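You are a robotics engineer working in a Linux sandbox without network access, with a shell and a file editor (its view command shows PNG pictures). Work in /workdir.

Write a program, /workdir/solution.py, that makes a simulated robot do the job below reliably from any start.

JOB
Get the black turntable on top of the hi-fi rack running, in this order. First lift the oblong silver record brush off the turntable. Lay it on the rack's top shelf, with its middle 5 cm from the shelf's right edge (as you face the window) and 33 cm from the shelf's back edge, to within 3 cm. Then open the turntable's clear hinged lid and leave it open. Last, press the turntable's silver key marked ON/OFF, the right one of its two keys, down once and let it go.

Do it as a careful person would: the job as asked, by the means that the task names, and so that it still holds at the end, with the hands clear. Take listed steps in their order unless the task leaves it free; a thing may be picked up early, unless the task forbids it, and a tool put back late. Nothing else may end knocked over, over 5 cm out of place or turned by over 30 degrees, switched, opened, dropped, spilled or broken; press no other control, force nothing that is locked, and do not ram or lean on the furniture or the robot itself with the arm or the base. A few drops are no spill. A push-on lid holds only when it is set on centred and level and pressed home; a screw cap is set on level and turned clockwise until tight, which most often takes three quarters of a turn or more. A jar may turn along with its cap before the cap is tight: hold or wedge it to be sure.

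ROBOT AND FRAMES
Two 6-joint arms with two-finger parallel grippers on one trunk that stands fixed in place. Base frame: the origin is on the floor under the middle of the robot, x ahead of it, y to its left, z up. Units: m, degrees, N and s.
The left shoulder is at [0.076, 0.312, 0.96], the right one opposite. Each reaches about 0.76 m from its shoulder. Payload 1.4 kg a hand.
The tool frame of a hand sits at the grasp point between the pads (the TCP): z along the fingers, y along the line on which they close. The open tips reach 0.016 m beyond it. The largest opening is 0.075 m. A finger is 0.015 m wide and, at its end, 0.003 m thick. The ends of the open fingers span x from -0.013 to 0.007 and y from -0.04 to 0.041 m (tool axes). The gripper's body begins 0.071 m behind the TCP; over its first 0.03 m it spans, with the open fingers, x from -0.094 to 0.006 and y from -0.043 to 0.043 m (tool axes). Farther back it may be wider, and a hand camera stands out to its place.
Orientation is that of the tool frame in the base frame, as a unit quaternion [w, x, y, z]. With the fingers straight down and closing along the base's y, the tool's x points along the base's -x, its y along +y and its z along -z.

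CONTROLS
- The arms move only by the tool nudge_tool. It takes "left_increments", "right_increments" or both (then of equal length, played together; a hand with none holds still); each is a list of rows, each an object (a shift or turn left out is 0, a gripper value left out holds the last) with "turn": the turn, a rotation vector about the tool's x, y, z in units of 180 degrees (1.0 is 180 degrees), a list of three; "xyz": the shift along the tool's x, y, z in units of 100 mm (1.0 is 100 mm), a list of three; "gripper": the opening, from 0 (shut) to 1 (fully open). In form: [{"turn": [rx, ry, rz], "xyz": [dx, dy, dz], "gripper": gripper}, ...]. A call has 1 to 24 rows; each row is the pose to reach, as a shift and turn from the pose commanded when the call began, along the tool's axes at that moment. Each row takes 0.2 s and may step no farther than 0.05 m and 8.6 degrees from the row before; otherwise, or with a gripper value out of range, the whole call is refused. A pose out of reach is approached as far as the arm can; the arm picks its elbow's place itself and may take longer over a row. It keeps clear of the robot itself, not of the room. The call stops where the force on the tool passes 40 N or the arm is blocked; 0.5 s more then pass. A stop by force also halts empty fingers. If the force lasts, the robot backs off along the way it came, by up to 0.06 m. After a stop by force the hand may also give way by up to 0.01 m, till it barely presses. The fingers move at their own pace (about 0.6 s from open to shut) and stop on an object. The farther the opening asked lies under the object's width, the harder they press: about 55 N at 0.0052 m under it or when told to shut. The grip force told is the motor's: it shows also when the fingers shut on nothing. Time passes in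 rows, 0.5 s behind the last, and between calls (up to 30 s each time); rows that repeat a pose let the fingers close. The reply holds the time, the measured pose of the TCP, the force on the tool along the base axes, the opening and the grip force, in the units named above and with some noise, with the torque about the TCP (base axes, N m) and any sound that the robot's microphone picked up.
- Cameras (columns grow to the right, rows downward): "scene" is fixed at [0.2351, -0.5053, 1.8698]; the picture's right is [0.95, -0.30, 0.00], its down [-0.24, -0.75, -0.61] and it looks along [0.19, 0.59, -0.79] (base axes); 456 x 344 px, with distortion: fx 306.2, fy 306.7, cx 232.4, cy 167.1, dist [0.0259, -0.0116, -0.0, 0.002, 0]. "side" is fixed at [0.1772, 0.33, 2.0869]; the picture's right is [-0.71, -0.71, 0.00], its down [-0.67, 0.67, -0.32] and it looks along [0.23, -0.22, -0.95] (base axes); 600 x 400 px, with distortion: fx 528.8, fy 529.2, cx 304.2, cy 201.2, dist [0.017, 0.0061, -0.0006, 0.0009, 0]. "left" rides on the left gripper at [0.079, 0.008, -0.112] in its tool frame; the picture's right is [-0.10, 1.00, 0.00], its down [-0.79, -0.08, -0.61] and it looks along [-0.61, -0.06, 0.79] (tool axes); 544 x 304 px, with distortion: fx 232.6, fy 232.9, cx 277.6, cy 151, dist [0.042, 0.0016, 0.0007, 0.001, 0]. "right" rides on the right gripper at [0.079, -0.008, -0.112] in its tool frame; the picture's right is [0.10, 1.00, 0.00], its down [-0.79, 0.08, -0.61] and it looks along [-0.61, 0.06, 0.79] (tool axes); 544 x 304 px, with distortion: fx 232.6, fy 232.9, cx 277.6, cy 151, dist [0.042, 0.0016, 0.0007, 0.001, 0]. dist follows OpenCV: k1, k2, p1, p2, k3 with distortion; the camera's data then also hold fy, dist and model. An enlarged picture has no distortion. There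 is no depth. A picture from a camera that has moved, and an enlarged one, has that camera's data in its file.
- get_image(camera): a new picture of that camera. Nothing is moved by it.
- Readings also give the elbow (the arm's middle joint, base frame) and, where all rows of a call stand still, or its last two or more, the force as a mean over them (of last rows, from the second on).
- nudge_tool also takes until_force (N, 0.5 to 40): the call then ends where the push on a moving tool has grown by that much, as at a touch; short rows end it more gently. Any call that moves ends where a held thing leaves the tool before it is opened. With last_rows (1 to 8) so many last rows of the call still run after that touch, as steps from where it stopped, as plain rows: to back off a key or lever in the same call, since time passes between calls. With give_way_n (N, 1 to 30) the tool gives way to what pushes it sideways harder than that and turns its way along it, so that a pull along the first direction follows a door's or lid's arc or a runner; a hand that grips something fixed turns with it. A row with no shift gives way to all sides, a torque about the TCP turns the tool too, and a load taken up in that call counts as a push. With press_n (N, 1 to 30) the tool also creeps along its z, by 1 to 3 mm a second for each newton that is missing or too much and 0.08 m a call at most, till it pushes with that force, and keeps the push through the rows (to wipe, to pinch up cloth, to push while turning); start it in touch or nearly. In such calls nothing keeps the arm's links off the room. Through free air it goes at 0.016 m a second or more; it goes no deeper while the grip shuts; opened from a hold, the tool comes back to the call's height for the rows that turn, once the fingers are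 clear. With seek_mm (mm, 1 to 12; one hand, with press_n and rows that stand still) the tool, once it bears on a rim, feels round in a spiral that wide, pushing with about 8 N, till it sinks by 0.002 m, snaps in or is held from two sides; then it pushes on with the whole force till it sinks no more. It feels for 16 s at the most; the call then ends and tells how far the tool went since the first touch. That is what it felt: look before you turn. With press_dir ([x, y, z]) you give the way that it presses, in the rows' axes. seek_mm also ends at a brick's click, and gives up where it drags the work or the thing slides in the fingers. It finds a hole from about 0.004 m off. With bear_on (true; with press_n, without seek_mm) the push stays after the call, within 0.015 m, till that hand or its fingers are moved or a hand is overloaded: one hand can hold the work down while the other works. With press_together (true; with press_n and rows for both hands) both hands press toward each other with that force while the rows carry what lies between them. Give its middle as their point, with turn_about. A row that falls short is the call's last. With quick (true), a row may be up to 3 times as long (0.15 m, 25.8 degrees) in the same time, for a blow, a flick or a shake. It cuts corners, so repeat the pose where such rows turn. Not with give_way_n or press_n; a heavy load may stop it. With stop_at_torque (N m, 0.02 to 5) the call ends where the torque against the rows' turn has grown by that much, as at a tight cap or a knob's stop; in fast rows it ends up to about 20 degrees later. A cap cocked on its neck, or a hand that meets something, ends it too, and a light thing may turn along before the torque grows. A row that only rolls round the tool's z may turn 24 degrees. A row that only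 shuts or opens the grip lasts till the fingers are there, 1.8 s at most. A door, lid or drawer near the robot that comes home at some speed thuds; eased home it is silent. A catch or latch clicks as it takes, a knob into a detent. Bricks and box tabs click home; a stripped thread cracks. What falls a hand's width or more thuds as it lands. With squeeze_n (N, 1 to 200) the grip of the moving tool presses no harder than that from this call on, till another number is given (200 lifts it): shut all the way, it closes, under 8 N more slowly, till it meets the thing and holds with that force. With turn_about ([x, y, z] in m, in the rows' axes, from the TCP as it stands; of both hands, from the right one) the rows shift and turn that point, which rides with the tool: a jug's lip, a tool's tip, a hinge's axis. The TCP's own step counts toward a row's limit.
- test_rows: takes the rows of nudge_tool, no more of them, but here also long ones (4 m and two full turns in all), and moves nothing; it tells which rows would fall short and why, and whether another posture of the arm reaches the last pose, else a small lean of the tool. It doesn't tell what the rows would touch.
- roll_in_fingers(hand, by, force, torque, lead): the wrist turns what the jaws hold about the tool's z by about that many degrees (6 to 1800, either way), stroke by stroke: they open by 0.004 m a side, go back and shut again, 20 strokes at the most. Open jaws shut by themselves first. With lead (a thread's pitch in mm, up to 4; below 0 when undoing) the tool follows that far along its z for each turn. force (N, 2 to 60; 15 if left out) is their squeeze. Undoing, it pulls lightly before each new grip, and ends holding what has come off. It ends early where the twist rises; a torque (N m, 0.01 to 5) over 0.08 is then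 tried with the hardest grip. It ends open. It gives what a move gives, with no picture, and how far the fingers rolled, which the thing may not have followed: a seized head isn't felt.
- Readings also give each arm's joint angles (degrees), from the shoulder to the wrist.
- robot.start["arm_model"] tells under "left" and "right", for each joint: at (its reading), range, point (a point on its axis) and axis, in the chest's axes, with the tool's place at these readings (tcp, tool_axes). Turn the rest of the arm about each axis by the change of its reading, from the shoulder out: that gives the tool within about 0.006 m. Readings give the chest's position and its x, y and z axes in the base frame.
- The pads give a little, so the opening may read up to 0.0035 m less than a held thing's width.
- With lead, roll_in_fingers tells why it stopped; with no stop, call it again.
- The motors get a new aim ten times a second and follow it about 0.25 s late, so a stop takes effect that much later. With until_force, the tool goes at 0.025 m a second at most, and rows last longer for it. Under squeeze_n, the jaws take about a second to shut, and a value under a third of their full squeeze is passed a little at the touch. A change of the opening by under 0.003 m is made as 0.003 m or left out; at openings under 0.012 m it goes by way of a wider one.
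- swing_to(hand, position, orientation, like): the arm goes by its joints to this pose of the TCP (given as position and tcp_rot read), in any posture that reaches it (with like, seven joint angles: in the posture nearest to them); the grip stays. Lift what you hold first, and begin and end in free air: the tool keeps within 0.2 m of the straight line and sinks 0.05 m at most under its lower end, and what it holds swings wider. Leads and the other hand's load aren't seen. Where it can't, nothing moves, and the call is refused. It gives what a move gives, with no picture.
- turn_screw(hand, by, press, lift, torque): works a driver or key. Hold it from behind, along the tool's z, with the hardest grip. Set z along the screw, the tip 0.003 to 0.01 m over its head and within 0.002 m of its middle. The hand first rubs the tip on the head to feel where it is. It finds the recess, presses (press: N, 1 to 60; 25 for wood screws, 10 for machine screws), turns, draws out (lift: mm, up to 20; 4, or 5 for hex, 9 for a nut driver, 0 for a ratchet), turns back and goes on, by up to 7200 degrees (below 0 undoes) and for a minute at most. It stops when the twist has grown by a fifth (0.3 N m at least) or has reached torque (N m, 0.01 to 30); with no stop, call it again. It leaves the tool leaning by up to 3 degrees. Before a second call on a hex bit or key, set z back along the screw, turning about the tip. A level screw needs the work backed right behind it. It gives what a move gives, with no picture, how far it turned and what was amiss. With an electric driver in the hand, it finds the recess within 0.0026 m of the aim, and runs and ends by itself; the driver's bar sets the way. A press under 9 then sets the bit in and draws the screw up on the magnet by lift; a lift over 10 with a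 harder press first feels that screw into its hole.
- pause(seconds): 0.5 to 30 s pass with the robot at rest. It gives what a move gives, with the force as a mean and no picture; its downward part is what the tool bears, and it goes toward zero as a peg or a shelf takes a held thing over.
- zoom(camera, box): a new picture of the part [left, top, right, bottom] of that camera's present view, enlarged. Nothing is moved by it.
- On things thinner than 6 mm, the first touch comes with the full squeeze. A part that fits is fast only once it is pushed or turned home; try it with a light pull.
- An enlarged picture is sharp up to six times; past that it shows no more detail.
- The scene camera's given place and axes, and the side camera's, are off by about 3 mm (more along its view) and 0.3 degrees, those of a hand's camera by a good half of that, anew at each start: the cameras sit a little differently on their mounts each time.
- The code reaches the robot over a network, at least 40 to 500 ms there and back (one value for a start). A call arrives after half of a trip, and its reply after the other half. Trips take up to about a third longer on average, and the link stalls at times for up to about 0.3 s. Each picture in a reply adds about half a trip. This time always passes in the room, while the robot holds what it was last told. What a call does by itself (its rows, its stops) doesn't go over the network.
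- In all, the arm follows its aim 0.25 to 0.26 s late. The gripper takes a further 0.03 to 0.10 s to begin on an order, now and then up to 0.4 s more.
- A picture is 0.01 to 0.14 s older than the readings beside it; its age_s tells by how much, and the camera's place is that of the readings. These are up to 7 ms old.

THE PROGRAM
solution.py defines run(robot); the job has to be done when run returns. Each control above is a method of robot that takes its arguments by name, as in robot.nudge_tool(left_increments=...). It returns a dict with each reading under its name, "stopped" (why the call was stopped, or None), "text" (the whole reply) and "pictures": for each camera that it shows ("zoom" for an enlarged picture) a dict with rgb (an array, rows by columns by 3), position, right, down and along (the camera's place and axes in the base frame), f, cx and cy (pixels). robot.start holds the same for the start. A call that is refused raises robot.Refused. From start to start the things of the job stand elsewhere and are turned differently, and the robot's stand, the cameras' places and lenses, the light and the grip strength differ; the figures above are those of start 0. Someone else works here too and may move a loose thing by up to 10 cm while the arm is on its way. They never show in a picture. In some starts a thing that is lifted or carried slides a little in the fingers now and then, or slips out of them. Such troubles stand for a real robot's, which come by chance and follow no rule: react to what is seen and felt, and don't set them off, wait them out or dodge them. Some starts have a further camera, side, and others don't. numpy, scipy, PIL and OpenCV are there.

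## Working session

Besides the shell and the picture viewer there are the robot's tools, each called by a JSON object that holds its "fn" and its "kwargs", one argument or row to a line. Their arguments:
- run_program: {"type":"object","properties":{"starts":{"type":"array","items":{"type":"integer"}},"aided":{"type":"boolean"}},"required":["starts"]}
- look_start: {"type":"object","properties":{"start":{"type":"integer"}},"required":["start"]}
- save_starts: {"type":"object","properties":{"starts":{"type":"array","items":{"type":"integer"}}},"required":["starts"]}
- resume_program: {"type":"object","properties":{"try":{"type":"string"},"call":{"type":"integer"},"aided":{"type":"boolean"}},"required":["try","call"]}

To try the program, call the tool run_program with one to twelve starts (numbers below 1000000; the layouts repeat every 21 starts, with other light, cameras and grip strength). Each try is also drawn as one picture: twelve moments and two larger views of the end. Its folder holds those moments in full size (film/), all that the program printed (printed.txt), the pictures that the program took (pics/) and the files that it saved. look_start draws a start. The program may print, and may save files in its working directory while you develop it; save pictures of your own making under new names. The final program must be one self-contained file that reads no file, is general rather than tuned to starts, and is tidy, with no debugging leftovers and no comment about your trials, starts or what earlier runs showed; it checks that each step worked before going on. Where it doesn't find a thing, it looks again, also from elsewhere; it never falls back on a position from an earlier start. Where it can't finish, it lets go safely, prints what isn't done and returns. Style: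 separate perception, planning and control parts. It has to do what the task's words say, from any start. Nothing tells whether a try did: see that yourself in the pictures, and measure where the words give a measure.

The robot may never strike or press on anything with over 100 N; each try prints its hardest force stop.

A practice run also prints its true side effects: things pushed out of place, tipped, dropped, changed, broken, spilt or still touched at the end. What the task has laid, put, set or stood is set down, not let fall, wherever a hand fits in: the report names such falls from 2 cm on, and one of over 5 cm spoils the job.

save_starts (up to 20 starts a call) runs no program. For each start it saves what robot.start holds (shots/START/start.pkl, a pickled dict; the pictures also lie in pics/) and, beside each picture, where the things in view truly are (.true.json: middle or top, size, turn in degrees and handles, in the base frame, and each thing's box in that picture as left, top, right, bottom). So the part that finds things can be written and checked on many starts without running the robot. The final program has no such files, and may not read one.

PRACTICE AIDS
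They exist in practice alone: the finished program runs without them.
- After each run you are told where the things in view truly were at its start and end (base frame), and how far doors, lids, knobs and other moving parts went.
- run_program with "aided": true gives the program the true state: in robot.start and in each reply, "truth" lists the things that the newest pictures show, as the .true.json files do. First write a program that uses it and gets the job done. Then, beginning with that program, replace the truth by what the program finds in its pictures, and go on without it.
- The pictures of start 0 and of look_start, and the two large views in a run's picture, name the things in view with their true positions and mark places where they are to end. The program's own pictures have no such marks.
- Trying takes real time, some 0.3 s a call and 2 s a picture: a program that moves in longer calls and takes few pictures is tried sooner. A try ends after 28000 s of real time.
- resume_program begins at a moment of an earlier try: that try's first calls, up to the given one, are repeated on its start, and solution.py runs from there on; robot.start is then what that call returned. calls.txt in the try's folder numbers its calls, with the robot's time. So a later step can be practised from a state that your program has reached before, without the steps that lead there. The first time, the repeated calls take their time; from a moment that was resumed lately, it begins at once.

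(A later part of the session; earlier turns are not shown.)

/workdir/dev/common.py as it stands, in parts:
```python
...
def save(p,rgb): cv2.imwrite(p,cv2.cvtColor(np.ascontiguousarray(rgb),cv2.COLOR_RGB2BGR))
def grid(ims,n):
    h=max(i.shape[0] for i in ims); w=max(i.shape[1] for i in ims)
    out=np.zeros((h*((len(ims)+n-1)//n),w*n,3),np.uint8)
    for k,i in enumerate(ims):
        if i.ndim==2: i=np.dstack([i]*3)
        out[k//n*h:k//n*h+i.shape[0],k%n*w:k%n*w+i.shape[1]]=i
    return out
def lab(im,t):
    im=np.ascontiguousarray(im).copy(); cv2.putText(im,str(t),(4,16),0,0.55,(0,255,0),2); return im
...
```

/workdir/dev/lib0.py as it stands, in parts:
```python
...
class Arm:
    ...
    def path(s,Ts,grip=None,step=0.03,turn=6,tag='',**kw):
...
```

{"fn": "run_program", "kwargs": {
  "starts": [2037,2038,2039,2040,2041,2042,2043,2044,2046,2048,2049,2051],
  "aided": false
}}

```text
start 2037: the program ran to its end; ended at 187 s after 127 calls; force stops 0; side effects: none; picture: runs/030_start2037/film.png
truly, at the start (base frame, m): carbon record brush middle [0.485, 0.108, 1.062], turned 0.0 degrees; turntable lid middle [0.571, 0.254, 1.028], turned to -0.0 degrees (shut 0.0, open 75.0); black turntable start key middle [0.415, 0.089, 0.98], slid to -0.0 (shut 0.0, open 0.002); brass weight middle [0.415, 0.436, 0.986], turned -90.0 degrees; fir cone middle [0.451, -0.478, 0.967], turned -96.0 degrees; stylus box lid middle [0.459, 0.537, 0.916], turned to -0.0 degrees (shut 0.0, open 105.0); stylus box middle [0.46, 0.537, 0.899], turned -90.0 degrees; right speaker grille middle [0.373, -0.549, 0.639], turned -102.0 degrees; black turntable speed key middle [0.415, 0.129, 0.98], slid to -0.0 (shut 0.0, open 0.002); red ornament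 middle [0.4, 0.001, 0.649], turned -90.0 degrees; right loudspeaker middle [0.491, -0.574, 0.638], turned -102.0 degrees; record middle [0.59, 0.304, 0.995], turned -90.0 degrees; black turntable platter middle [0.59, 0.304, 0.981], turned to -0.0 degrees (shut 0.0, open 360.0); disc player power key middle [0.398, 0.435, 0.675], slid to -0.0 (shut 0.0, open 0.002); disc player next key middle [0.398, 0.066, 0.701], slid to -0.0 (shut 0.0, open 0.002); disc tray middle [0.491, 0.375, 0.726], slid to 0.0 (shut 0.0, open 0.15)
truly, at the end (base frame, m): carbon record brush middle [0.477, -0.049, 0.904], turned 11.0 degrees; turntable lid middle [0.757, 0.254, 1.188], turned to 72.8 degrees (shut 0.0, open 75.0); black turntable start key middle [0.415, 0.089, 0.98], slid to -0.0 (shut 0.0, open 0.002); fir cone middle [0.399, -0.605, 0.965], turned 76.0 degrees; fir cone middle [0.451, -0.478, 0.967], turned -96.0 degrees; brass weight middle [0.415, 0.436, 0.986], turned -90.0 degrees; stylus box lid middle [0.459, 0.537, 0.916], turned to -0.0 degrees (shut 0.0, open 105.0); right speaker grille middle [0.373, -0.549, 0.639], turned -102.0 degrees
truly, parts that move: turntable lid turns from 0 (shut) to 75 (open) degrees: -0 at the start, -0 to 72.8 on the way, 72.8 at the end; black turntable start key slides from 0 (shut) to 2 (open) mm: -0 at the start, -0 to 2 on the way, -0 at the end; stylus box lid turns from 0 (shut) to 105 (open) degrees: -0 at the start, -0 to -0 on the way, -0 at the end; black turntable speed key slides from 0 (shut) to 2 (open) mm: -0 at the start, -0 to -0 on the way, -0 at the end; black turntable platter turns from 0 (shut) to 360 (open) degrees: -0 at the start, -0 to 925.8 on the way, 925.8 at the end; disc player power key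 slides from 0 (shut) to 2 (open) mm: -0 at the start, -0 to -0 on the way, -0 at the end; disc player next key slides from 0 (shut) to 2 (open) mm: -0 at the start, -0 to -0 on the way, -0 at the end; disc tray slides from 0 (shut) to 150 (open) mm: 0 at the start, 0 to 0 on the way, 0 at the end
Done: the brush lies on the shelf, the lid is open and the turntable runs.

start 2038: the program ran to its end; ended at 174 s after 131 calls; force stops 0; side effects: none; picture: runs/030_start2038/film.png
truly, at the start (base frame, m): carbon record brush middle [0.547, 0.091, 1.062], turned 0.0 degrees; turntable lid middle [0.571, 0.254, 1.028], turned to -0.0 degrees (shut 0.0, open 75.0); black turntable start key middle [0.415, 0.089, 0.98], slid to -0.0 (shut 0.0, open 0.002); brass weight middle [0.415, 0.436, 0.986], turned -90.0 degrees; fir cone middle [0.451, -0.478, 0.967], turned -96.0 degrees; stylus box lid middle [0.459, 0.537, 0.916], turned to -0.0 degrees (shut 0.0, open 105.0); stylus box middle [0.46, 0.537, 0.899], turned -90.0 degrees; right speaker grille middle [0.373, -0.549, 0.639], turned -102.0 degrees; black turntable speed key middle [0.415, 0.129, 0.98], slid to -0.0 (shut 0.0, open 0.002); right loudspeaker middle [0.491, -0.574, 0.638], turned -102.0 degrees; red ornament middle [0.4, 0.001, 0.649], turned -90.0 degrees; record middle [0.59, 0.304, 0.995], turned -90.0 degrees; black turntable platter middle [0.59, 0.304, 0.981], turned to -0.0 degrees (shut 0.0, open 360.0); disc player power key middle [0.398, 0.435, 0.675], slid to -0.0 (shut 0.0, open 0.002); disc tray middle [0.491, 0.375, 0.726], slid to 0.0 (shut 0.0, open 0.15); disc player next key middle [0.398, 0.066, 0.701], slid to -0.0 (shut 0.0, open 0.002)
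truly, at the end (base frame, m): carbon record brush middle [0.477, -0.047, 0.904], turned 16.0 degrees; turntable lid middle [0.763, 0.254, 1.188], turned to 74.5 degrees (shut 0.0, open 75.0); black turntable start key middle [0.415, 0.089, 0.98], slid to -0.0 (shut 0.0, open 0.002); fir cone middle [0.451, -0.478, 0.967], turned -96.0 degrees; brass weight middle [0.415, 0.436, 0.986], turned -90.0 degrees; fir cone middle [0.399, -0.605, 0.965], turned 76.0 degrees; stylus box lid middle [0.459, 0.537, 0.916], turned to -0.0 degrees (shut 0.0, open 105.0); black turntable speed key middle [0.415, 0.129, 0.98], slid to -0.0 (shut 0.0, open 0.002)
truly, parts that move: turntable lid turns from 0 (shut) to 75 (open) degrees: -0 at the start, -0 to 74.5 on the way, 74.5 at the end; black turntable start key slides from 0 (shut) to 2 (open) mm: -0 at the start, -0 to 2 on the way, -0 at the end; stylus box lid turns from 0 (shut) to 105 (open) degrees: -0 at the start, -0 to -0 on the way, -0 at the end; black turntable speed key slides from 0 (shut) to 2 (open) mm: -0 at the start, -0 to -0 on the way, -0 at the end; black turntable platter turns from 0 (shut) to 360 (open) degrees: -0 at the start, -0 to 799.8 on the way, 799.8 at the end; disc player power key slides from 0 (shut) to 2 (open) mm: -0 at the start, -0 to -0 on the way, -0 at the end; disc tray slides from 0 (shut) to 150 (open) mm: 0 at the start, 0 to 0 on the way, 0 at the end; disc player next key slides from 0 (shut) to 2 (open) mm: -0 at the start, -0 to -0 on the way, -0 at the end
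Done: the brush lies on the shelf, the lid is open and the turntable runs.

start 2039: the program ran to its end; ended at 254 s after 151 calls; force stops 0; side effects: none; picture: runs/030_start2039/film.png
truly, at the start (base frame, m): carbon record brush middle [0.628, 0.131, 1.062], turned 0.0 degrees; turntable lid middle [0.621, 0.204, 1.028], turned to -0.0 degrees (shut 0.0, open 75.0); black turntable start key middle [0.465, 0.039, 0.98], slid to -0.0 (shut 0.0, open 0.002); brass weight middle [0.465, 0.386, 0.986], turned -90.0 degrees; fir cone middle [0.501, -0.528, 0.967], turned -96.0 degrees; stylus box lid middle [0.509, 0.487, 0.916], turned to -0.0 degrees (shut 0.0, open 105.0); stylus box middle [0.51, 0.487, 0.899], turned -90.0 degrees; red ornament middle [0.45, -0.049, 0.649], turned -90.0 degrees; disc player next key middle [0.448, 0.016, 0.701], slid to -0.0 (shut 0.0, open 0.002); fir cone middle [0.449, -0.655, 0.965], turned 76.0 degrees; right speaker grille middle [0.423, -0.599, 0.639], turned -102.0 degrees; black turntable speed key middle [0.465, 0.079, 0.98], slid to -0.0 (shut 0.0, open 0.002); disc player back key middle [0.448, 0.052, 0.701], slid to -0.0 (shut 0.0, open 0.002); disc player power key middle [0.448, 0.385, 0.675], slid to -0.0 (shut 0.0, open 0.002); disc player stop key middle [0.448, 0.092, 0.701], slid to -0.0 (shut 0.0, open 0.002); right loudspeaker middle [0.541, -0.624, 0.638], turned -102.0 degrees
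truly, at the end (base frame, m): carbon record brush middle [0.521, -0.095, 0.904], turned 24.0 degrees; turntable lid middle [0.806, 0.204, 1.188], turned to 72.7 degrees (shut 0.0, open 75.0); black turntable start key middle [0.465, 0.039, 0.98], slid to -0.0 (shut 0.0, open 0.002); brass weight middle [0.465, 0.386, 0.986], turned -90.0 degrees; fir cone middle [0.501, -0.528, 0.967], turned -96.0 degrees; stylus box lid middle [0.509, 0.487, 0.916], turned to -0.0 degrees (shut 0.0, open 105.0); stylus box middle [0.51, 0.487, 0.899], turned -90.0 degrees; fir cone middle [0.449, -0.655, 0.965], turned 76.0 degrees; black turntable speed key middle [0.465, 0.079, 0.98], slid to -0.0 (shut 0.0, open 0.002)
truly, parts that move: turntable lid turns from 0 (shut) to 75 (open) degrees: -0 at the start, -0 to 72.7 on the way, 72.7 at the end; black turntable start key slides from 0 (shut) to 2 (open) mm: -0 at the start, -0 to 2 on the way, -0 at the end; stylus box lid turns from 0 (shut) to 105 (open) degrees: -0 at the start, -0 to -0 on the way, -0 at the end; disc player next key slides from 0 (shut) to 2 (open) mm: -0 at the start, -0 to -0 on the way, -0 at the end; black turntable speed key slides from 0 (shut) to 2 (open) mm: -0 at the start, -0 to -0 on the way, -0 at the end; disc player back key slides from 0 (shut) to 2 (open) mm: -0 at the start, -0 to -0 on the way, -0 at the end; disc player power key slides from 0 (shut) to 2 (open) mm: -0 at the start, -0 to -0 on the way, -0 at the end; disc player stop key slides from 0 (shut) to 2 (open) mm: -0 at the start, -0 to -0 on the way, -0 at the end
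Done: the brush lies on the shelf, the lid is open and the turntable runs.

start 2040: the program ran to its end; ended at 157 s after 124 calls; force stops 0; side effects: none; picture: runs/030_start2040/film.png
truly, at the start (base frame, m): carbon record brush middle [0.509, -0.01, 1.062], turned 0.0 degrees; turntable lid middle [0.621, 0.204, 1.028], turned to -0.0 degrees (shut 0.0, open 75.0); black turntable start key middle [0.465, 0.039, 0.98], slid to -0.0 (shut 0.0, open 0.002); brass weight middle [0.465, 0.386, 0.986], turned -90.0 degrees; fir cone middle [0.501, -0.528, 0.967], turned -96.0 degrees; stylus box lid middle [0.509, 0.487, 0.916], turned to -0.0 degrees (shut 0.0, open 105.0); stylus box middle [0.51, 0.487, 0.899], turned -90.0 degrees; red ornament middle [0.45, -0.049, 0.649], turned -90.0 degrees; disc player next key middle [0.448, 0.016, 0.701], slid to -0.0 (shut 0.0, open 0.002); fir cone middle [0.449, -0.655, 0.965], turned 76.0 degrees; right speaker grille middle [0.423, -0.599, 0.639], turned -102.0 degrees; black turntable speed key middle [0.465, 0.079, 0.98], slid to -0.0 (shut 0.0, open 0.002); disc player back key middle [0.448, 0.052, 0.701], slid to -0.0 (shut 0.0, open 0.002); disc player power key middle [0.448, 0.385, 0.675], slid to -0.0 (shut 0.0, open 0.002); disc player stop key middle [0.448, 0.092, 0.701], slid to -0.0 (shut 0.0, open 0.002); right loudspeaker middle [0.541, -0.624, 0.638], turned -102.0 degrees
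truly, at the end (base frame, m): carbon record brush middle [0.532, -0.089, 0.904], turned 22.0 degrees; turntable lid middle [0.802, 0.204, 1.187], turned to 71.6 degrees (shut 0.0, open 75.0); black turntable start key middle [0.465, 0.039, 0.98], slid to -0.0 (shut 0.0, open 0.002); fir cone middle [0.501, -0.528, 0.967], turned -96.0 degrees; brass weight middle [0.465, 0.386, 0.986], turned -90.0 degrees; stylus box lid middle [0.509, 0.487, 0.916], turned to -0.0 degrees (shut 0.0, open 105.0); fir cone middle [0.449, -0.655, 0.965], turned 76.0 degrees; black turntable speed key middle [0.465, 0.079, 0.98], slid to -0.0 (shut 0.0, open 0.002)
truly, parts that move: turntable lid turns from 0 (shut) to 75 (open) degrees: -0 at the start, -0 to 71.6 on the way, 71.6 at the end; black turntable start key slides from 0 (shut) to 2 (open) mm: -0 at the start, -0 to 2 on the way, -0 at the end; stylus box lid turns from 0 (shut) to 105 (open) degrees: -0 at the start, -0 to -0 on the way, -0 at the end; disc player next key slides from 0 (shut) to 2 (open) mm: -0 at the start, -0 to -0 on the way, -0 at the end; black turntable speed key slides from 0 (shut) to 2 (open) mm: -0 at the start, -0 to -0 on the way, -0 at the end; disc player back key slides from 0 (shut) to 2 (open) mm: -0 at the start, -0 to -0 on the way, -0 at the end; disc player power key slides from 0 (shut) to 2 (open) mm: -0 at the start, -0 to -0 on the way, -0 at the end; disc player stop key slides from 0 (shut) to 2 (open) mm: -0 at the start, -0 to -0 on the way, -0 at the end
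Done: the brush lies on the shelf, the lid is open and the turntable runs.

start 2041: the program ran to its end; ended at 173 s after 132 calls; force stops 0; side effects: none; picture: runs/030_start2041/film.png
truly, at the start (base frame, m): carbon record brush middle [0.481, 0.09, 1.062], turned 0.0 degrees; turntable lid middle [0.571, 0.254, 1.028], turned to -0.0 degrees (shut 0.0, open 75.0); black turntable start key middle [0.415, 0.089, 0.98], slid to -0.0 (shut 0.0, open 0.002); brass weight middle [0.415, 0.436, 0.986], turned -90.0 degrees; fir cone middle [0.451, -0.478, 0.967], turned -96.0 degrees; stylus box lid middle [0.459, 0.537, 0.916], turned to -0.0 degrees (shut 0.0, open 105.0); stylus box middle [0.46, 0.537, 0.899], turned -90.0 degrees; right speaker grille middle [0.373, -0.549, 0.639], turned -102.0 degrees; black turntable speed key middle [0.415, 0.129, 0.98], slid to -0.0 (shut 0.0, open 0.002); right loudspeaker middle [0.491, -0.574, 0.638], turned -102.0 degrees; red ornament middle [0.4, 0.001, 0.649], turned -90.0 degrees; record middle [0.59, 0.304, 0.995], turned -90.0 degrees; black turntable platter middle [0.59, 0.304, 0.981], turned to -0.0 degrees (shut 0.0, open 360.0); disc player power key middle [0.398, 0.435, 0.675], slid to -0.0 (shut 0.0, open 0.002); disc player next key middle [0.398, 0.066, 0.701], slid to -0.0 (shut 0.0, open 0.002); disc tray middle [0.491, 0.375, 0.726], slid to 0.0 (shut 0.0, open 0.15)
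truly, at the end (base frame, m): carbon record brush middle [0.475, -0.042, 0.904], turned 14.0 degrees; turntable lid middle [0.764, 0.254, 1.188], turned to 74.9 degrees (shut 0.0, open 75.0); black turntable start key middle [0.415, 0.089, 0.98], slid to -0.0 (shut 0.0, open 0.002); fir cone middle [0.451, -0.478, 0.967], turned -96.0 degrees; brass weight middle [0.415, 0.436, 0.986], turned -90.0 degrees; fir cone middle [0.399, -0.605, 0.965], turned 76.0 degrees; stylus box lid middle [0.459, 0.537, 0.916], turned to -0.0 degrees (shut 0.0, open 105.0); black turntable speed key middle [0.415, 0.129, 0.98], slid to -0.0 (shut 0.0, open 0.002)
truly, parts that move: turntable lid turns from 0 (shut) to 75 (open) degrees: -0 at the start, -0 to 74.9 on the way, 74.9 at the end; black turntable start key slides from 0 (shut) to 2 (open) mm: -0 at the start, -0 to 2 on the way, -0 at the end; stylus box lid turns from 0 (shut) to 105 (open) degrees: -0 at the start, -0 to -0 on the way, -0 at the end; black turntable speed key slides from 0 (shut) to 2 (open) mm: -0 at the start, -0 to -0 on the way, -0 at the end; black turntable platter turns from 0 (shut) to 360 (open) degrees: -0 at the start, -0 to 871.8 on the way, 871.8 at the end; disc player power key slides from 0 (shut) to 2 (open) mm: -0 at the start, -0 to -0 on the way, -0 at the end; disc player next key slides from 0 (shut) to 2 (open) mm: -0 at the start, -0 to -0 on the way, -0 at the end; disc tray slides from 0 (shut) to 150 (open) mm: 0 at the start, 0 to 0 on the way, 0 at the end
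Done: the brush lies on the shelf, the lid is open and the turntable runs.

start 2042: the program ran to its end; ended at 197 s after 132 calls; force stops 0; side effects: none; picture: runs/030_start2042/film.png
truly, at the start (base frame, m): carbon record brush middle [0.508, 0.135, 1.062], turned 0.0 degrees; turntable lid middle [0.571, 0.254, 1.028], turned to -0.0 degrees (shut 0.0, open 75.0); black turntable start key middle [0.415, 0.089, 0.98], slid to -0.0 (shut 0.0, open 0.002); brass weight middle [0.415, 0.436, 0.986], turned -90.0 degrees; fir cone middle [0.451, -0.478, 0.967], turned -96.0 degrees; stylus box lid middle [0.459, 0.537, 0.916], turned to -0.0 degrees (shut 0.0, open 105.0); stylus box middle [0.46, 0.537, 0.899], turned -90.0 degrees; fir cone middle [0.399, -0.605, 0.965], turned 76.0 degrees; right speaker grille middle [0.373, -0.549, 0.639], turned -102.0 degrees; right loudspeaker middle [0.491, -0.574, 0.638], turned -102.0 degrees; red ornament middle [0.4, 0.001, 0.649], turned -90.0 degrees; black turntable speed key middle [0.415, 0.129, 0.98], slid to -0.0 (shut 0.0, open 0.002); record middle [0.59, 0.304, 0.995], turned -90.0 degrees; black turntable platter middle [0.59, 0.304, 0.981], turned to -0.0 degrees (shut 0.0, open 360.0); disc player power key middle [0.398, 0.435, 0.675], slid to -0.0 (shut 0.0, open 0.002); disc player next key middle [0.398, 0.066, 0.701], slid to -0.0 (shut 0.0, open 0.002)
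truly, at the end (base frame, m): carbon record brush middle [0.473, -0.056, 0.904], turned 14.0 degrees; turntable lid middle [0.755, 0.254, 1.187], turned to 72.4 degrees (shut 0.0, open 75.0); black turntable start key middle [0.415, 0.089, 0.98], slid to -0.0 (shut 0.0, open 0.002); fir cone middle [0.451, -0.478, 0.967], turned -96.0 degrees; brass weight middle [0.415, 0.436, 0.986], turned -90.0 degrees; fir cone middle [0.399, -0.605, 0.965], turned 76.0 degrees; stylus box lid middle [0.459, 0.537, 0.916], turned to -0.0 degrees (shut 0.0, open 105.0); black turntable speed key middle [0.415, 0.129, 0.98], slid to -0.0 (shut 0.0, open 0.002)
truly, parts that move: turntable lid turns from 0 (shut) to 75 (open) degrees: -0 at the start, -0 to 72.4 on the way, 72.4 at the end; black turntable start key slides from 0 (shut) to 2 (open) mm: -0 at the start, -0 to 2 on the way, -0 at the end; stylus box lid turns from 0 (shut) to 105 (open) degrees: -0 at the start, -0 to -0 on the way, -0 at the end; black turntable speed key slides from 0 (shut) to 2 (open) mm: -0 at the start, -0 to -0 on the way, -0 at the end; black turntable platter turns from 0 (shut) to 360 (open) degrees: -0 at the start, -0 to 945.8 on the way, 945.8 at the end; disc player power key slides from 0 (shut) to 2 (open) mm: -0 at the start, -0 to -0 on the way, -0 at the end; disc player next key slides from 0 (shut) to 2 (open) mm: -0 at the start, -0 to -0 on the way, -0 at the end; disc player back key slides from 0 (shut) to 2 (open) mm: -0 at the start, -0 to -0 on the way, -0 at the end
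Done: the brush lies on the shelf, the lid is open and the turntable runs.

start 2043: the program ran to its end; ended at 252 s after 154 calls; force stops 0; side effects: none; picture: runs/030_start2043/film.png
truly, at the start (base frame, m): carbon record brush middle [0.563, 0.111, 1.062], turned 0.0 degrees; turntable lid middle [0.621, 0.204, 1.028], turned to -0.0 degrees (shut 0.0, open 75.0); black turntable start key middle [0.465, 0.039, 0.98], slid to -0.0 (shut 0.0, open 0.002); brass weight middle [0.465, 0.386, 0.986], turned -90.0 degrees; fir cone middle [0.501, -0.528, 0.967], turned -96.0 degrees; stylus box lid middle [0.509, 0.487, 0.916], turned to -0.0 degrees (shut 0.0, open 105.0); stylus box middle [0.51, 0.487, 0.899], turned -90.0 degrees; red ornament middle [0.45, -0.049, 0.649], turned -90.0 degrees; disc player next key middle [0.448, 0.016, 0.701], slid to -0.0 (shut 0.0, open 0.002); right speaker grille middle [0.423, -0.599, 0.639], turned -102.0 degrees; black turntable speed key middle [0.465, 0.079, 0.98], slid to -0.0 (shut 0.0, open 0.002); disc player back key middle [0.448, 0.052, 0.701], slid to -0.0 (shut 0.0, open 0.002); disc player power key middle [0.448, 0.385, 0.675], slid to -0.0 (shut 0.0, open 0.002); right loudspeaker middle [0.541, -0.624, 0.638], turned -102.0 degrees; disc player stop key middle [0.448, 0.092, 0.701], slid to -0.0 (shut 0.0, open 0.002); black turntable cue lever middle [0.682, 0.024, 0.985], turned to -0.0 degrees (shut 0.0, open 50.0)
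truly, at the end (base frame, m): carbon record brush middle [0.531, -0.093, 0.904], turned 25.0 degrees; turntable lid middle [0.801, 0.204, 1.187], turned to 71.1 degrees (shut 0.0, open 75.0); black turntable start key middle [0.465, 0.039, 0.98], slid to -0.0 (shut 0.0, open 0.002); fir cone middle [0.501, -0.528, 0.967], turned -96.0 degrees; brass weight middle [0.465, 0.386, 0.986], turned -90.0 degrees; stylus box lid middle [0.509, 0.487, 0.916], turned to -0.0 degrees (shut 0.0, open 105.0); stylus box middle [0.51, 0.487, 0.899], turned -90.0 degrees; fir cone middle [0.449, -0.655, 0.965], turned 76.0 degrees; black turntable speed key middle [0.465, 0.079, 0.98], slid to -0.0 (shut 0.0, open 0.002)
truly, parts that move: turntable lid turns from 0 (shut) to 75 (open) degrees: -0 at the start, -0 to 71.1 on the way, 71.1 at the end; black turntable start key slides from 0 (shut) to 2 (open) mm: -0 at the start, -0 to 2 on the way, -0 at the end; stylus box lid turns from 0 (shut) to 105 (open) degrees: -0 at the start, -0 to -0 on the way, -0 at the end; disc player next key slides from 0 (shut) to 2 (open) mm: -0 at the start, -0 to -0 on the way, -0 at the end; black turntable speed key slides from 0 (shut) to 2 (open) mm: -0 at the start, -0 to -0 on the way, -0 at the end; disc player back key slides from 0 (shut) to 2 (open) mm: -0 at the start, -0 to -0 on the way, -0 at the end; disc player power key slides from 0 (shut) to 2 (open) mm: -0 at the start, -0 to -0 on the way, -0 at the end; disc player stop key slides from 0 (shut) to 2 (open) mm: -0 at the start, -0 to -0 on the way, -0 at the end
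Done: the brush lies on the shelf, the lid is open and the turntable runs.

start 2044: the program ran to its end; ended at 163 s after 127 calls; force stops 0; side effects: none; picture: runs/030_start2044/film.png
truly, at the start (base frame, m): carbon record brush middle [0.576, 0.058, 1.062], turned 0.0 degrees; turntable lid middle [0.621, 0.204, 1.028], turned to -0.0 degrees (shut 0.0, open 75.0); black turntable start key middle [0.465, 0.039, 0.98], slid to -0.0 (shut 0.0, open 0.002); brass weight middle [0.465, 0.386, 0.986], turned -90.0 degrees; fir cone middle [0.501, -0.528, 0.967], turned -96.0 degrees; stylus box lid middle [0.509, 0.487, 0.916], turned to -0.0 degrees (shut 0.0, open 105.0); stylus box middle [0.51, 0.487, 0.899], turned -90.0 degrees; red ornament middle [0.45, -0.049, 0.649], turned -90.0 degrees; disc player next key middle [0.448, 0.016, 0.701], slid to -0.0 (shut 0.0, open 0.002); right speaker grille middle [0.423, -0.599, 0.639], turned -102.0 degrees; black turntable speed key middle [0.465, 0.079, 0.98], slid to -0.0 (shut 0.0, open 0.002); disc player back key middle [0.448, 0.052, 0.701], slid to -0.0 (shut 0.0, open 0.002); disc player power key middle [0.448, 0.385, 0.675], slid to -0.0 (shut 0.0, open 0.002); right loudspeaker middle [0.541, -0.624, 0.638], turned -102.0 degrees; disc player stop key middle [0.448, 0.092, 0.701], slid to -0.0 (shut 0.0, open 0.002); black turntable cue lever middle [0.682, 0.024, 0.985], turned to -0.0 degrees (shut 0.0, open 50.0)
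truly, at the end (base frame, m): carbon record brush middle [0.523, -0.094, 0.904], turned 27.0 degrees; turntable lid middle [0.805, 0.204, 1.187], turned to 72.4 degrees (shut 0.0, open 75.0); black turntable start key middle [0.465, 0.039, 0.98], slid to -0.0 (shut 0.0, open 0.002); fir cone middle [0.501, -0.528, 0.967], turned -96.0 degrees; brass weight middle [0.465, 0.386, 0.986], turned -90.0 degrees; stylus box lid middle [0.509, 0.487, 0.916], turned to -0.0 degrees (shut 0.0, open 105.0); fir cone middle [0.449, -0.655, 0.965], turned 76.0 degrees; black turntable speed key middle [0.465, 0.079, 0.98], slid to -0.0 (shut 0.0, open 0.002)
truly, parts that move: turntable lid turns from 0 (shut) to 75 (open) degrees: -0 at the start, -0 to 72.4 on the way, 72.4 at the end; black turntable start key slides from 0 (shut) to 2 (open) mm: -0 at the start, -0 to 2 on the way, -0 at the end; stylus box lid turns from 0 (shut) to 105 (open) degrees: -0 at the start, -0 to -0 on the way, -0 at the end; disc player next key slides from 0 (shut) to 2 (open) mm: -0 at the start, -0 to -0 on the way, -0 at the end; black turntable speed key slides from 0 (shut) to 2 (open) mm: -0 at the start, -0 to -0 on the way, -0 at the end; disc player back key slides from 0 (shut) to 2 (open) mm: -0 at the start, -0 to -0 on the way, -0 at the end; disc player power key slides from 0 (shut) to 2 (open) mm: -0 at the start, -0 to -0 on the way, -0 at the end; disc player stop key slides from 0 (shut) to 2 (open) mm: -0 at the start, -0 to -0 on the way, -0 at the end
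Done: the brush lies on the shelf, the lid is open and the turntable runs.

start 2046: the program ran to its end; ended at 233 s after 150 calls; force stops 0; side effects: none; picture: runs/030_start2046/film.png
truly, at the start (base frame, m): carbon record brush middle [0.606, 0.144, 1.062], turned 0.0 degrees; turntable lid middle [0.621, 0.204, 1.028], turned to -0.0 degrees (shut 0.0, open 75.0); black turntable start key middle [0.465, 0.039, 0.98], slid to -0.0 (shut 0.0, open 0.002); brass weight middle [0.465, 0.386, 0.986], turned -90.0 degrees; fir cone middle [0.501, -0.528, 0.967], turned -96.0 degrees; stylus box lid middle [0.509, 0.487, 0.916], turned to -0.0 degrees (shut 0.0, open 105.0); stylus box middle [0.51, 0.487, 0.899], turned -90.0 degrees; red ornament middle [0.45, -0.049, 0.649], turned -90.0 degrees; disc player next key middle [0.448, 0.016, 0.701], slid to -0.0 (shut 0.0, open 0.002); fir cone middle [0.449, -0.655, 0.965], turned 76.0 degrees; right speaker grille middle [0.423, -0.599, 0.639], turned -102.0 degrees; black turntable speed key middle [0.465, 0.079, 0.98], slid to -0.0 (shut 0.0, open 0.002); disc player back key middle [0.448, 0.052, 0.701], slid to -0.0 (shut 0.0, open 0.002); disc player power key middle [0.448, 0.385, 0.675], slid to -0.0 (shut 0.0, open 0.002); right loudspeaker middle [0.541, -0.624, 0.638], turned -102.0 degrees; disc player stop key middle [0.448, 0.092, 0.701], slid to -0.0 (shut 0.0, open 0.002)
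truly, at the end (base frame, m): carbon record brush middle [0.533, -0.092, 0.904], turned 25.0 degrees; turntable lid middle [0.801, 0.204, 1.187], turned to 71.3 degrees (shut 0.0, open 75.0); black turntable start key middle [0.465, 0.039, 0.98], slid to -0.0 (shut 0.0, open 0.002); fir cone middle [0.501, -0.528, 0.967], turned -96.0 degrees; brass weight middle [0.465, 0.386, 0.986], turned -90.0 degrees; stylus box lid middle [0.509, 0.487, 0.916], turned to -0.0 degrees (shut 0.0, open 105.0); stylus box middle [0.51, 0.487, 0.899], turned -90.0 degrees; fir cone middle [0.449, -0.655, 0.965], turned 76.0 degrees; black turntable speed key middle [0.465, 0.079, 0.98], slid to -0.0 (shut 0.0, open 0.002)
truly, parts that move: turntable lid turns from 0 (shut) to 75 (open) degrees: -0 at the start, -0 to 71.3 on the way, 71.3 at the end; black turntable start key slides from 0 (shut) to 2 (open) mm: -0 at the start, -0 to 2 on the way, -0 at the end; stylus box lid turns from 0 (shut) to 105 (open) degrees: -0 at the start, -0 to -0 on the way, -0 at the end; disc player next key slides from 0 (shut) to 2 (open) mm: -0 at the start, -0 to -0 on the way, -0 at the end; black turntable speed key slides from 0 (shut) to 2 (open) mm: -0 at the start, -0 to -0 on the way, -0 at the end; disc player back key slides from 0 (shut) to 2 (open) mm: -0 at the start, -0 to -0 on the way, -0 at the end; disc player power key slides from 0 (shut) to 2 (open) mm: -0 at the start, -0 to -0 on the way, -0 at the end; disc player stop key slides from 0 (shut) to 2 (open) mm: -0 at the start, -0 to -0 on the way, -0 at the end
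Done: the brush lies on the shelf, the lid is open and the turntable runs.

start 2048: the program ran to its end; ended at 174 s after 130 calls; force stops 0; side effects: none; picture: runs/030_start2048/film.png
truly, at the start (base frame, m): carbon record brush middle [0.561, 0.048, 1.062], turned 0.0 degrees; turntable lid middle [0.571, 0.254, 1.028], turned to -0.0 degrees (shut 0.0, open 75.0); black turntable start key middle [0.415, 0.089, 0.98], slid to -0.0 (shut 0.0, open 0.002); brass weight middle [0.415, 0.436, 0.986], turned -90.0 degrees; fir cone middle [0.451, -0.478, 0.967], turned -96.0 degrees; stylus box lid middle [0.459, 0.537, 0.916], turned to -0.0 degrees (shut 0.0, open 105.0); stylus box middle [0.46, 0.537, 0.899], turned -90.0 degrees; fir cone middle [0.399, -0.605, 0.965], turned 76.0 degrees; right speaker grille middle [0.373, -0.549, 0.639], turned -102.0 degrees; black turntable speed key middle [0.415, 0.129, 0.98], slid to -0.0 (shut 0.0, open 0.002); red ornament middle [0.4, 0.001, 0.649], turned -90.0 degrees; right loudspeaker middle [0.491, -0.574, 0.638], turned -102.0 degrees; record middle [0.59, 0.304, 0.995], turned -90.0 degrees; black turntable platter middle [0.59, 0.304, 0.981], turned to -0.0 degrees (shut 0.0, open 360.0); disc player power key middle [0.398, 0.435, 0.675], slid to -0.0 (shut 0.0, open 0.002); disc player next key middle [0.398, 0.066, 0.701], slid to -0.0 (shut 0.0, open 0.002)
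truly, at the end (base frame, m): carbon record brush middle [0.476, -0.041, 0.904], turned 17.0 degrees; turntable lid middle [0.758, 0.254, 1.188], turned to 73.2 degrees (shut 0.0, open 75.0); black turntable start key middle [0.415, 0.089, 0.98], slid to -0.0 (shut 0.0, open 0.002); fir cone middle [0.451, -0.478, 0.967], turned -96.0 degrees; brass weight middle [0.415, 0.436, 0.986], turned -90.0 degrees; fir cone middle [0.399, -0.605, 0.965], turned 76.0 degrees; stylus box lid middle [0.459, 0.537, 0.916], turned to -0.0 degrees (shut 0.0, open 105.0); black turntable speed key middle [0.415, 0.129, 0.98], slid to -0.0 (shut 0.0, open 0.002)
truly, parts that move: turntable lid turns from 0 (shut) to 75 (open) degrees: -0 at the start, -0 to 73.2 on the way, 73.2 at the end; black turntable start key slides from 0 (shut) to 2 (open) mm: -0 at the start, -0 to 2 on the way, -0 at the end; stylus box lid turns from 0 (shut) to 105 (open) degrees: -0 at the start, -0 to -0 on the way, -0 at the end; black turntable speed key slides from 0 (shut) to 2 (open) mm: -0 at the start, -0 to -0 on the way, -0 at the end; black turntable platter turns from 0 (shut) to 360 (open) degrees: -0 at the start, -0 to 747.8 on the way, 747.8 at the end; disc player power key slides from 0 (shut) to 2 (open) mm: -0 at the start, -0 to -0 on the way, -0 at the end; disc player next key slides from 0 (shut) to 2 (open) mm: -0 at the start, -0 to -0 on the way, -0 at the end; disc player back key slides from 0 (shut) to 2 (open) mm: -0 at the start, -0 to -0 on the way, -0 at the end
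Done: the brush lies on the shelf, the lid is open and the turntable runs.

start 2049: the program ran to its end; ended at 200 s after 128 calls; force stops 0; side effects: none; picture: runs/030_start2049/film.png
truly, at the start (base frame, m): carbon record brush middle [0.533, 0.176, 1.062], turned 0.0 degrees; turntable lid middle [0.571, 0.254, 1.028], turned to -0.0 degrees (shut 0.0, open 75.0); black turntable start key middle [0.415, 0.089, 0.98], slid to -0.0 (shut 0.0, open 0.002); brass weight middle [0.415, 0.436, 0.986], turned -90.0 degrees; fir cone middle [0.451, -0.478, 0.967], turned -96.0 degrees; stylus box lid middle [0.459, 0.537, 0.916], turned to -0.0 degrees (shut 0.0, open 105.0); stylus box middle [0.46, 0.537, 0.899], turned -90.0 degrees; right speaker grille middle [0.373, -0.549, 0.639], turned -102.0 degrees; right loudspeaker middle [0.491, -0.574, 0.638], turned -102.0 degrees; red ornament middle [0.4, 0.001, 0.649], turned -90.0 degrees; black turntable speed key middle [0.415, 0.129, 0.98], slid to -0.0 (shut 0.0, open 0.002); record middle [0.59, 0.304, 0.995], turned -90.0 degrees; black turntable platter middle [0.59, 0.304, 0.981], turned to -0.0 degrees (shut 0.0, open 360.0); disc player power key middle [0.398, 0.435, 0.675], slid to -0.0 (shut 0.0, open 0.002); disc player next key middle [0.398, 0.066, 0.701], slid to -0.0 (shut 0.0, open 0.002); disc tray middle [0.491, 0.375, 0.726], slid to 0.0 (shut 0.0, open 0.15)
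truly, at the end (base frame, m): carbon record brush middle [0.479, -0.049, 0.904], turned 15.0 degrees; turntable lid middle [0.759, 0.254, 1.188], turned to 73.5 degrees (shut 0.0, open 75.0); black turntable start key middle [0.415, 0.089, 0.98], slid to -0.0 (shut 0.0, open 0.002); fir cone middle [0.451, -0.478, 0.967], turned -96.0 degrees; brass weight middle [0.415, 0.436, 0.986], turned -90.0 degrees; fir cone middle [0.399, -0.605, 0.965], turned 76.0 degrees; stylus box lid middle [0.459, 0.537, 0.916], turned to -0.0 degrees (shut 0.0, open 105.0); stylus box middle [0.46, 0.537, 0.899], turned -90.0 degrees; black turntable speed key middle [0.415, 0.129, 0.98], slid to -0.0 (shut 0.0, open 0.002)
truly, parts that move: turntable lid turns from 0 (shut) to 75 (open) degrees: -0 at the start, -0 to 73.5 on the way, 73.5 at the end; black turntable start key slides from 0 (shut) to 2 (open) mm: -0 at the start, -0 to 2 on the way, -0 at the end; stylus box lid turns from 0 (shut) to 105 (open) degrees: -0 at the start, -0 to -0 on the way, -0 at the end; black turntable speed key slides from 0 (shut) to 2 (open) mm: -0 at the start, -0 to -0 on the way, -0 at the end; black turntable platter turns from 0 (shut) to 360 (open) degrees: -0 at the start, -0 to 793.8 on the way, 793.8 at the end; disc player power key slides from 0 (shut) to 2 (open) mm: -0 at the start, -0 to -0 on the way, -0 at the end; disc player next key slides from 0 (shut) to 2 (open) mm: -0 at the start, -0 to -0 on the way, -0 at the end; disc tray slides from 0 (shut) to 150 (open) mm: 0 at the start, 0 to 0 on the way, 0 at the end
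Done: the brush lies on the shelf, the lid is open and the turntable runs.

start 2051: the program ran to its end; ended at 157 s after 126 calls; force stops 0; side effects: none; picture: runs/030_start2051/film.png
truly, at the start (base frame, m): carbon record brush middle [0.515, -0.002, 1.062], turned 0.0 degrees; turntable lid middle [0.621, 0.204, 1.028], turned to -0.0 degrees (shut 0.0, open 75.0); black turntable start key middle [0.465, 0.039, 0.98], slid to -0.0 (shut 0.0, open 0.002); brass weight middle [0.465, 0.386, 0.986], turned -90.0 degrees; fir cone middle [0.501, -0.528, 0.967], turned -96.0 degrees; stylus box lid middle [0.509, 0.487, 0.916], turned to -0.0 degrees (shut 0.0, open 105.0); stylus box middle [0.51, 0.487, 0.899], turned -90.0 degrees; red ornament middle [0.45, -0.049, 0.649], turned -90.0 degrees; disc player next key middle [0.448, 0.016, 0.701], slid to -0.0 (shut 0.0, open 0.002); right speaker grille middle [0.423, -0.599, 0.639], turned -102.0 degrees; black turntable speed key middle [0.465, 0.079, 0.98], slid to -0.0 (shut 0.0, open 0.002); disc player back key middle [0.448, 0.052, 0.701], slid to -0.0 (shut 0.0, open 0.002); disc player power key middle [0.448, 0.385, 0.675], slid to -0.0 (shut 0.0, open 0.002); disc player stop key middle [0.448, 0.092, 0.701], slid to -0.0 (shut 0.0, open 0.002); right loudspeaker middle [0.541, -0.624, 0.638], turned -102.0 degrees; black turntable cue lever middle [0.682, 0.024, 0.985], turned to -0.0 degrees (shut 0.0, open 50.0)
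truly, at the end (base frame, m): carbon record brush middle [0.528, -0.094, 0.904], turned 22.0 degrees; turntable lid middle [0.806, 0.204, 1.187], turned to 72.6 degrees (shut 0.0, open 75.0); black turntable start key middle [0.465, 0.039, 0.98], slid to -0.0 (shut 0.0, open 0.002); fir cone middle [0.501, -0.528, 0.967], turned -96.0 degrees; brass weight middle [0.465, 0.386, 0.986], turned -90.0 degrees; stylus box lid middle [0.509, 0.487, 0.916], turned to -0.0 degrees (shut 0.0, open 105.0); stylus box middle [0.51, 0.487, 0.899], turned -90.0 degrees; fir cone middle [0.449, -0.655, 0.965], turned 76.0 degrees; black turntable speed key middle [0.465, 0.079, 0.98], slid to -0.0 (shut 0.0, open 0.002)
truly, parts that move: turntable lid turns from 0 (shut) to 75 (open) degrees: -0 at the start, -0 to 72.6 on the way, 72.6 at the end; black turntable start key slides from 0 (shut) to 2 (open) mm: -0 at the start, -0 to 2 on the way, -0 at the end; stylus box lid turns from 0 (shut) to 105 (open) degrees: -0 at the start, -0 to -0 on the way, -0 at the end; disc player next key slides from 0 (shut) to 2 (open) mm: -0 at the start, -0 to -0 on the way, -0 at the end; black turntable speed key slides from 0 (shut) to 2 (open) mm: -0 at the start, -0 to -0 on the way, -0 at the end; disc player back key slides from 0 (shut) to 2 (open) mm: -0 at the start, -0 to -0 on the way, -0 at the end; disc player power key slides from 0 (shut) to 2 (open) mm: -0 at the start, -0 to -0 on the way, -0 at the end; disc player stop key slides from 0 (shut) to 2 (open) mm: -0 at the start, -0 to -0 on the way, -0 at the end
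Done: the brush lies on the shelf, the lid is open and the turntable runs.
```

```bash
cd /workdir
python - <<'E'
import numpy as np
A=np.array([.470,-.040]);B=np.array([.520,-.090])
r={2037:(A,.477,-.049),2038:(A,.477,-.047),2039:(B,.521,-.095),2040:(B,.532,-.089),2041:(A,.475,-.042),2042:(A,.473,-.056),2043:(B,.531,-.093),2044:(B,.523,-.094),2046:(B,.533,-.092),2048:(A,.476,-.041),2049:(A,.479,-.049),2051:(B,.528,-.094)}
print({k:round(1e3*np.hypot(x-g[0],y-g[1])) for k,(g,x,y) in r.items()})
E
for d in runs/030*; do echo $d hand-pics $(ls $d/pics | grep -E '_(left|right).png' | grep -v ^000 | sed 's/.png//' | tr '\n' ' ') $(cat $d/printed.txt | wc -l); done
python - <<'E'
import sys,glob,cv2,numpy as np
sys.path.insert(0,'/workdir/dev')
from common import *
ims=[]
for s in (2039,2040,2043,2044,2046,2051):
    fs=sorted(glob.glob(f'/workdir/runs/030_start{s}/pics/*_zoom.png'))[-5:-2]
    ims+=[lab(cv2.resize(cv2.imread(f)[:,:,::-1],(228,172)),f'{s} {f[-12:-9]}') for f in fs]
save('/workdir/v/show.png',grid(ims,6))
E
```

```text
{2037: 11, 2038: 10, 2039: 5, 2040: 12, 2041: 5, 2042: 16, 2043: 11, 2044: 5, 2046: 13, 2048: 6, 2049: 13, 2051: 9}
runs/030_start2037 hand-pics 018_left 022_left 024_left 041_left 136_left 138_left 1
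runs/030_start2038 hand-pics 020_left 024_left 026_left 044_left 140_left 142_left 1
runs/030_start2039 hand-pics 018_left 022_left 024_left 039_left 047_right 051_right 053_right 073_right 164_left 166_left 1
runs/030_start2040 hand-pics 016_right 020_right 022_right 039_right 130_left 132_left 1
runs/030_start2041 hand-pics 024_left 028_left 030_left 046_left 140_left 142_left 1
runs/030_start2042 hand-pics 020_left 024_left 026_left 044_left 142_left 144_left 1
runs/030_start2043 hand-pics 020_left 024_left 026_left 042_left 050_right 054_right 056_right 076_right 167_left 169_left 1
runs/030_start2044 hand-pics 016_right 021_right 023_right 043_right 134_left 136_left 1
runs/030_start2046 hand-pics 020_left 024_left 026_left 042_left 050_right 054_right 056_right 073_right 162_left 165_left 1
runs/030_start2048 hand-pics 018_left 022_left 024_left 041_left 139_left 141_left 1
runs/030_start2049 hand-pics 018_left 022_left 024_left 041_left 138_left 140_left 1
runs/030_start2051 hand-pics 019_right 022_right 025_right 042_right 132_left 134_left 1
```

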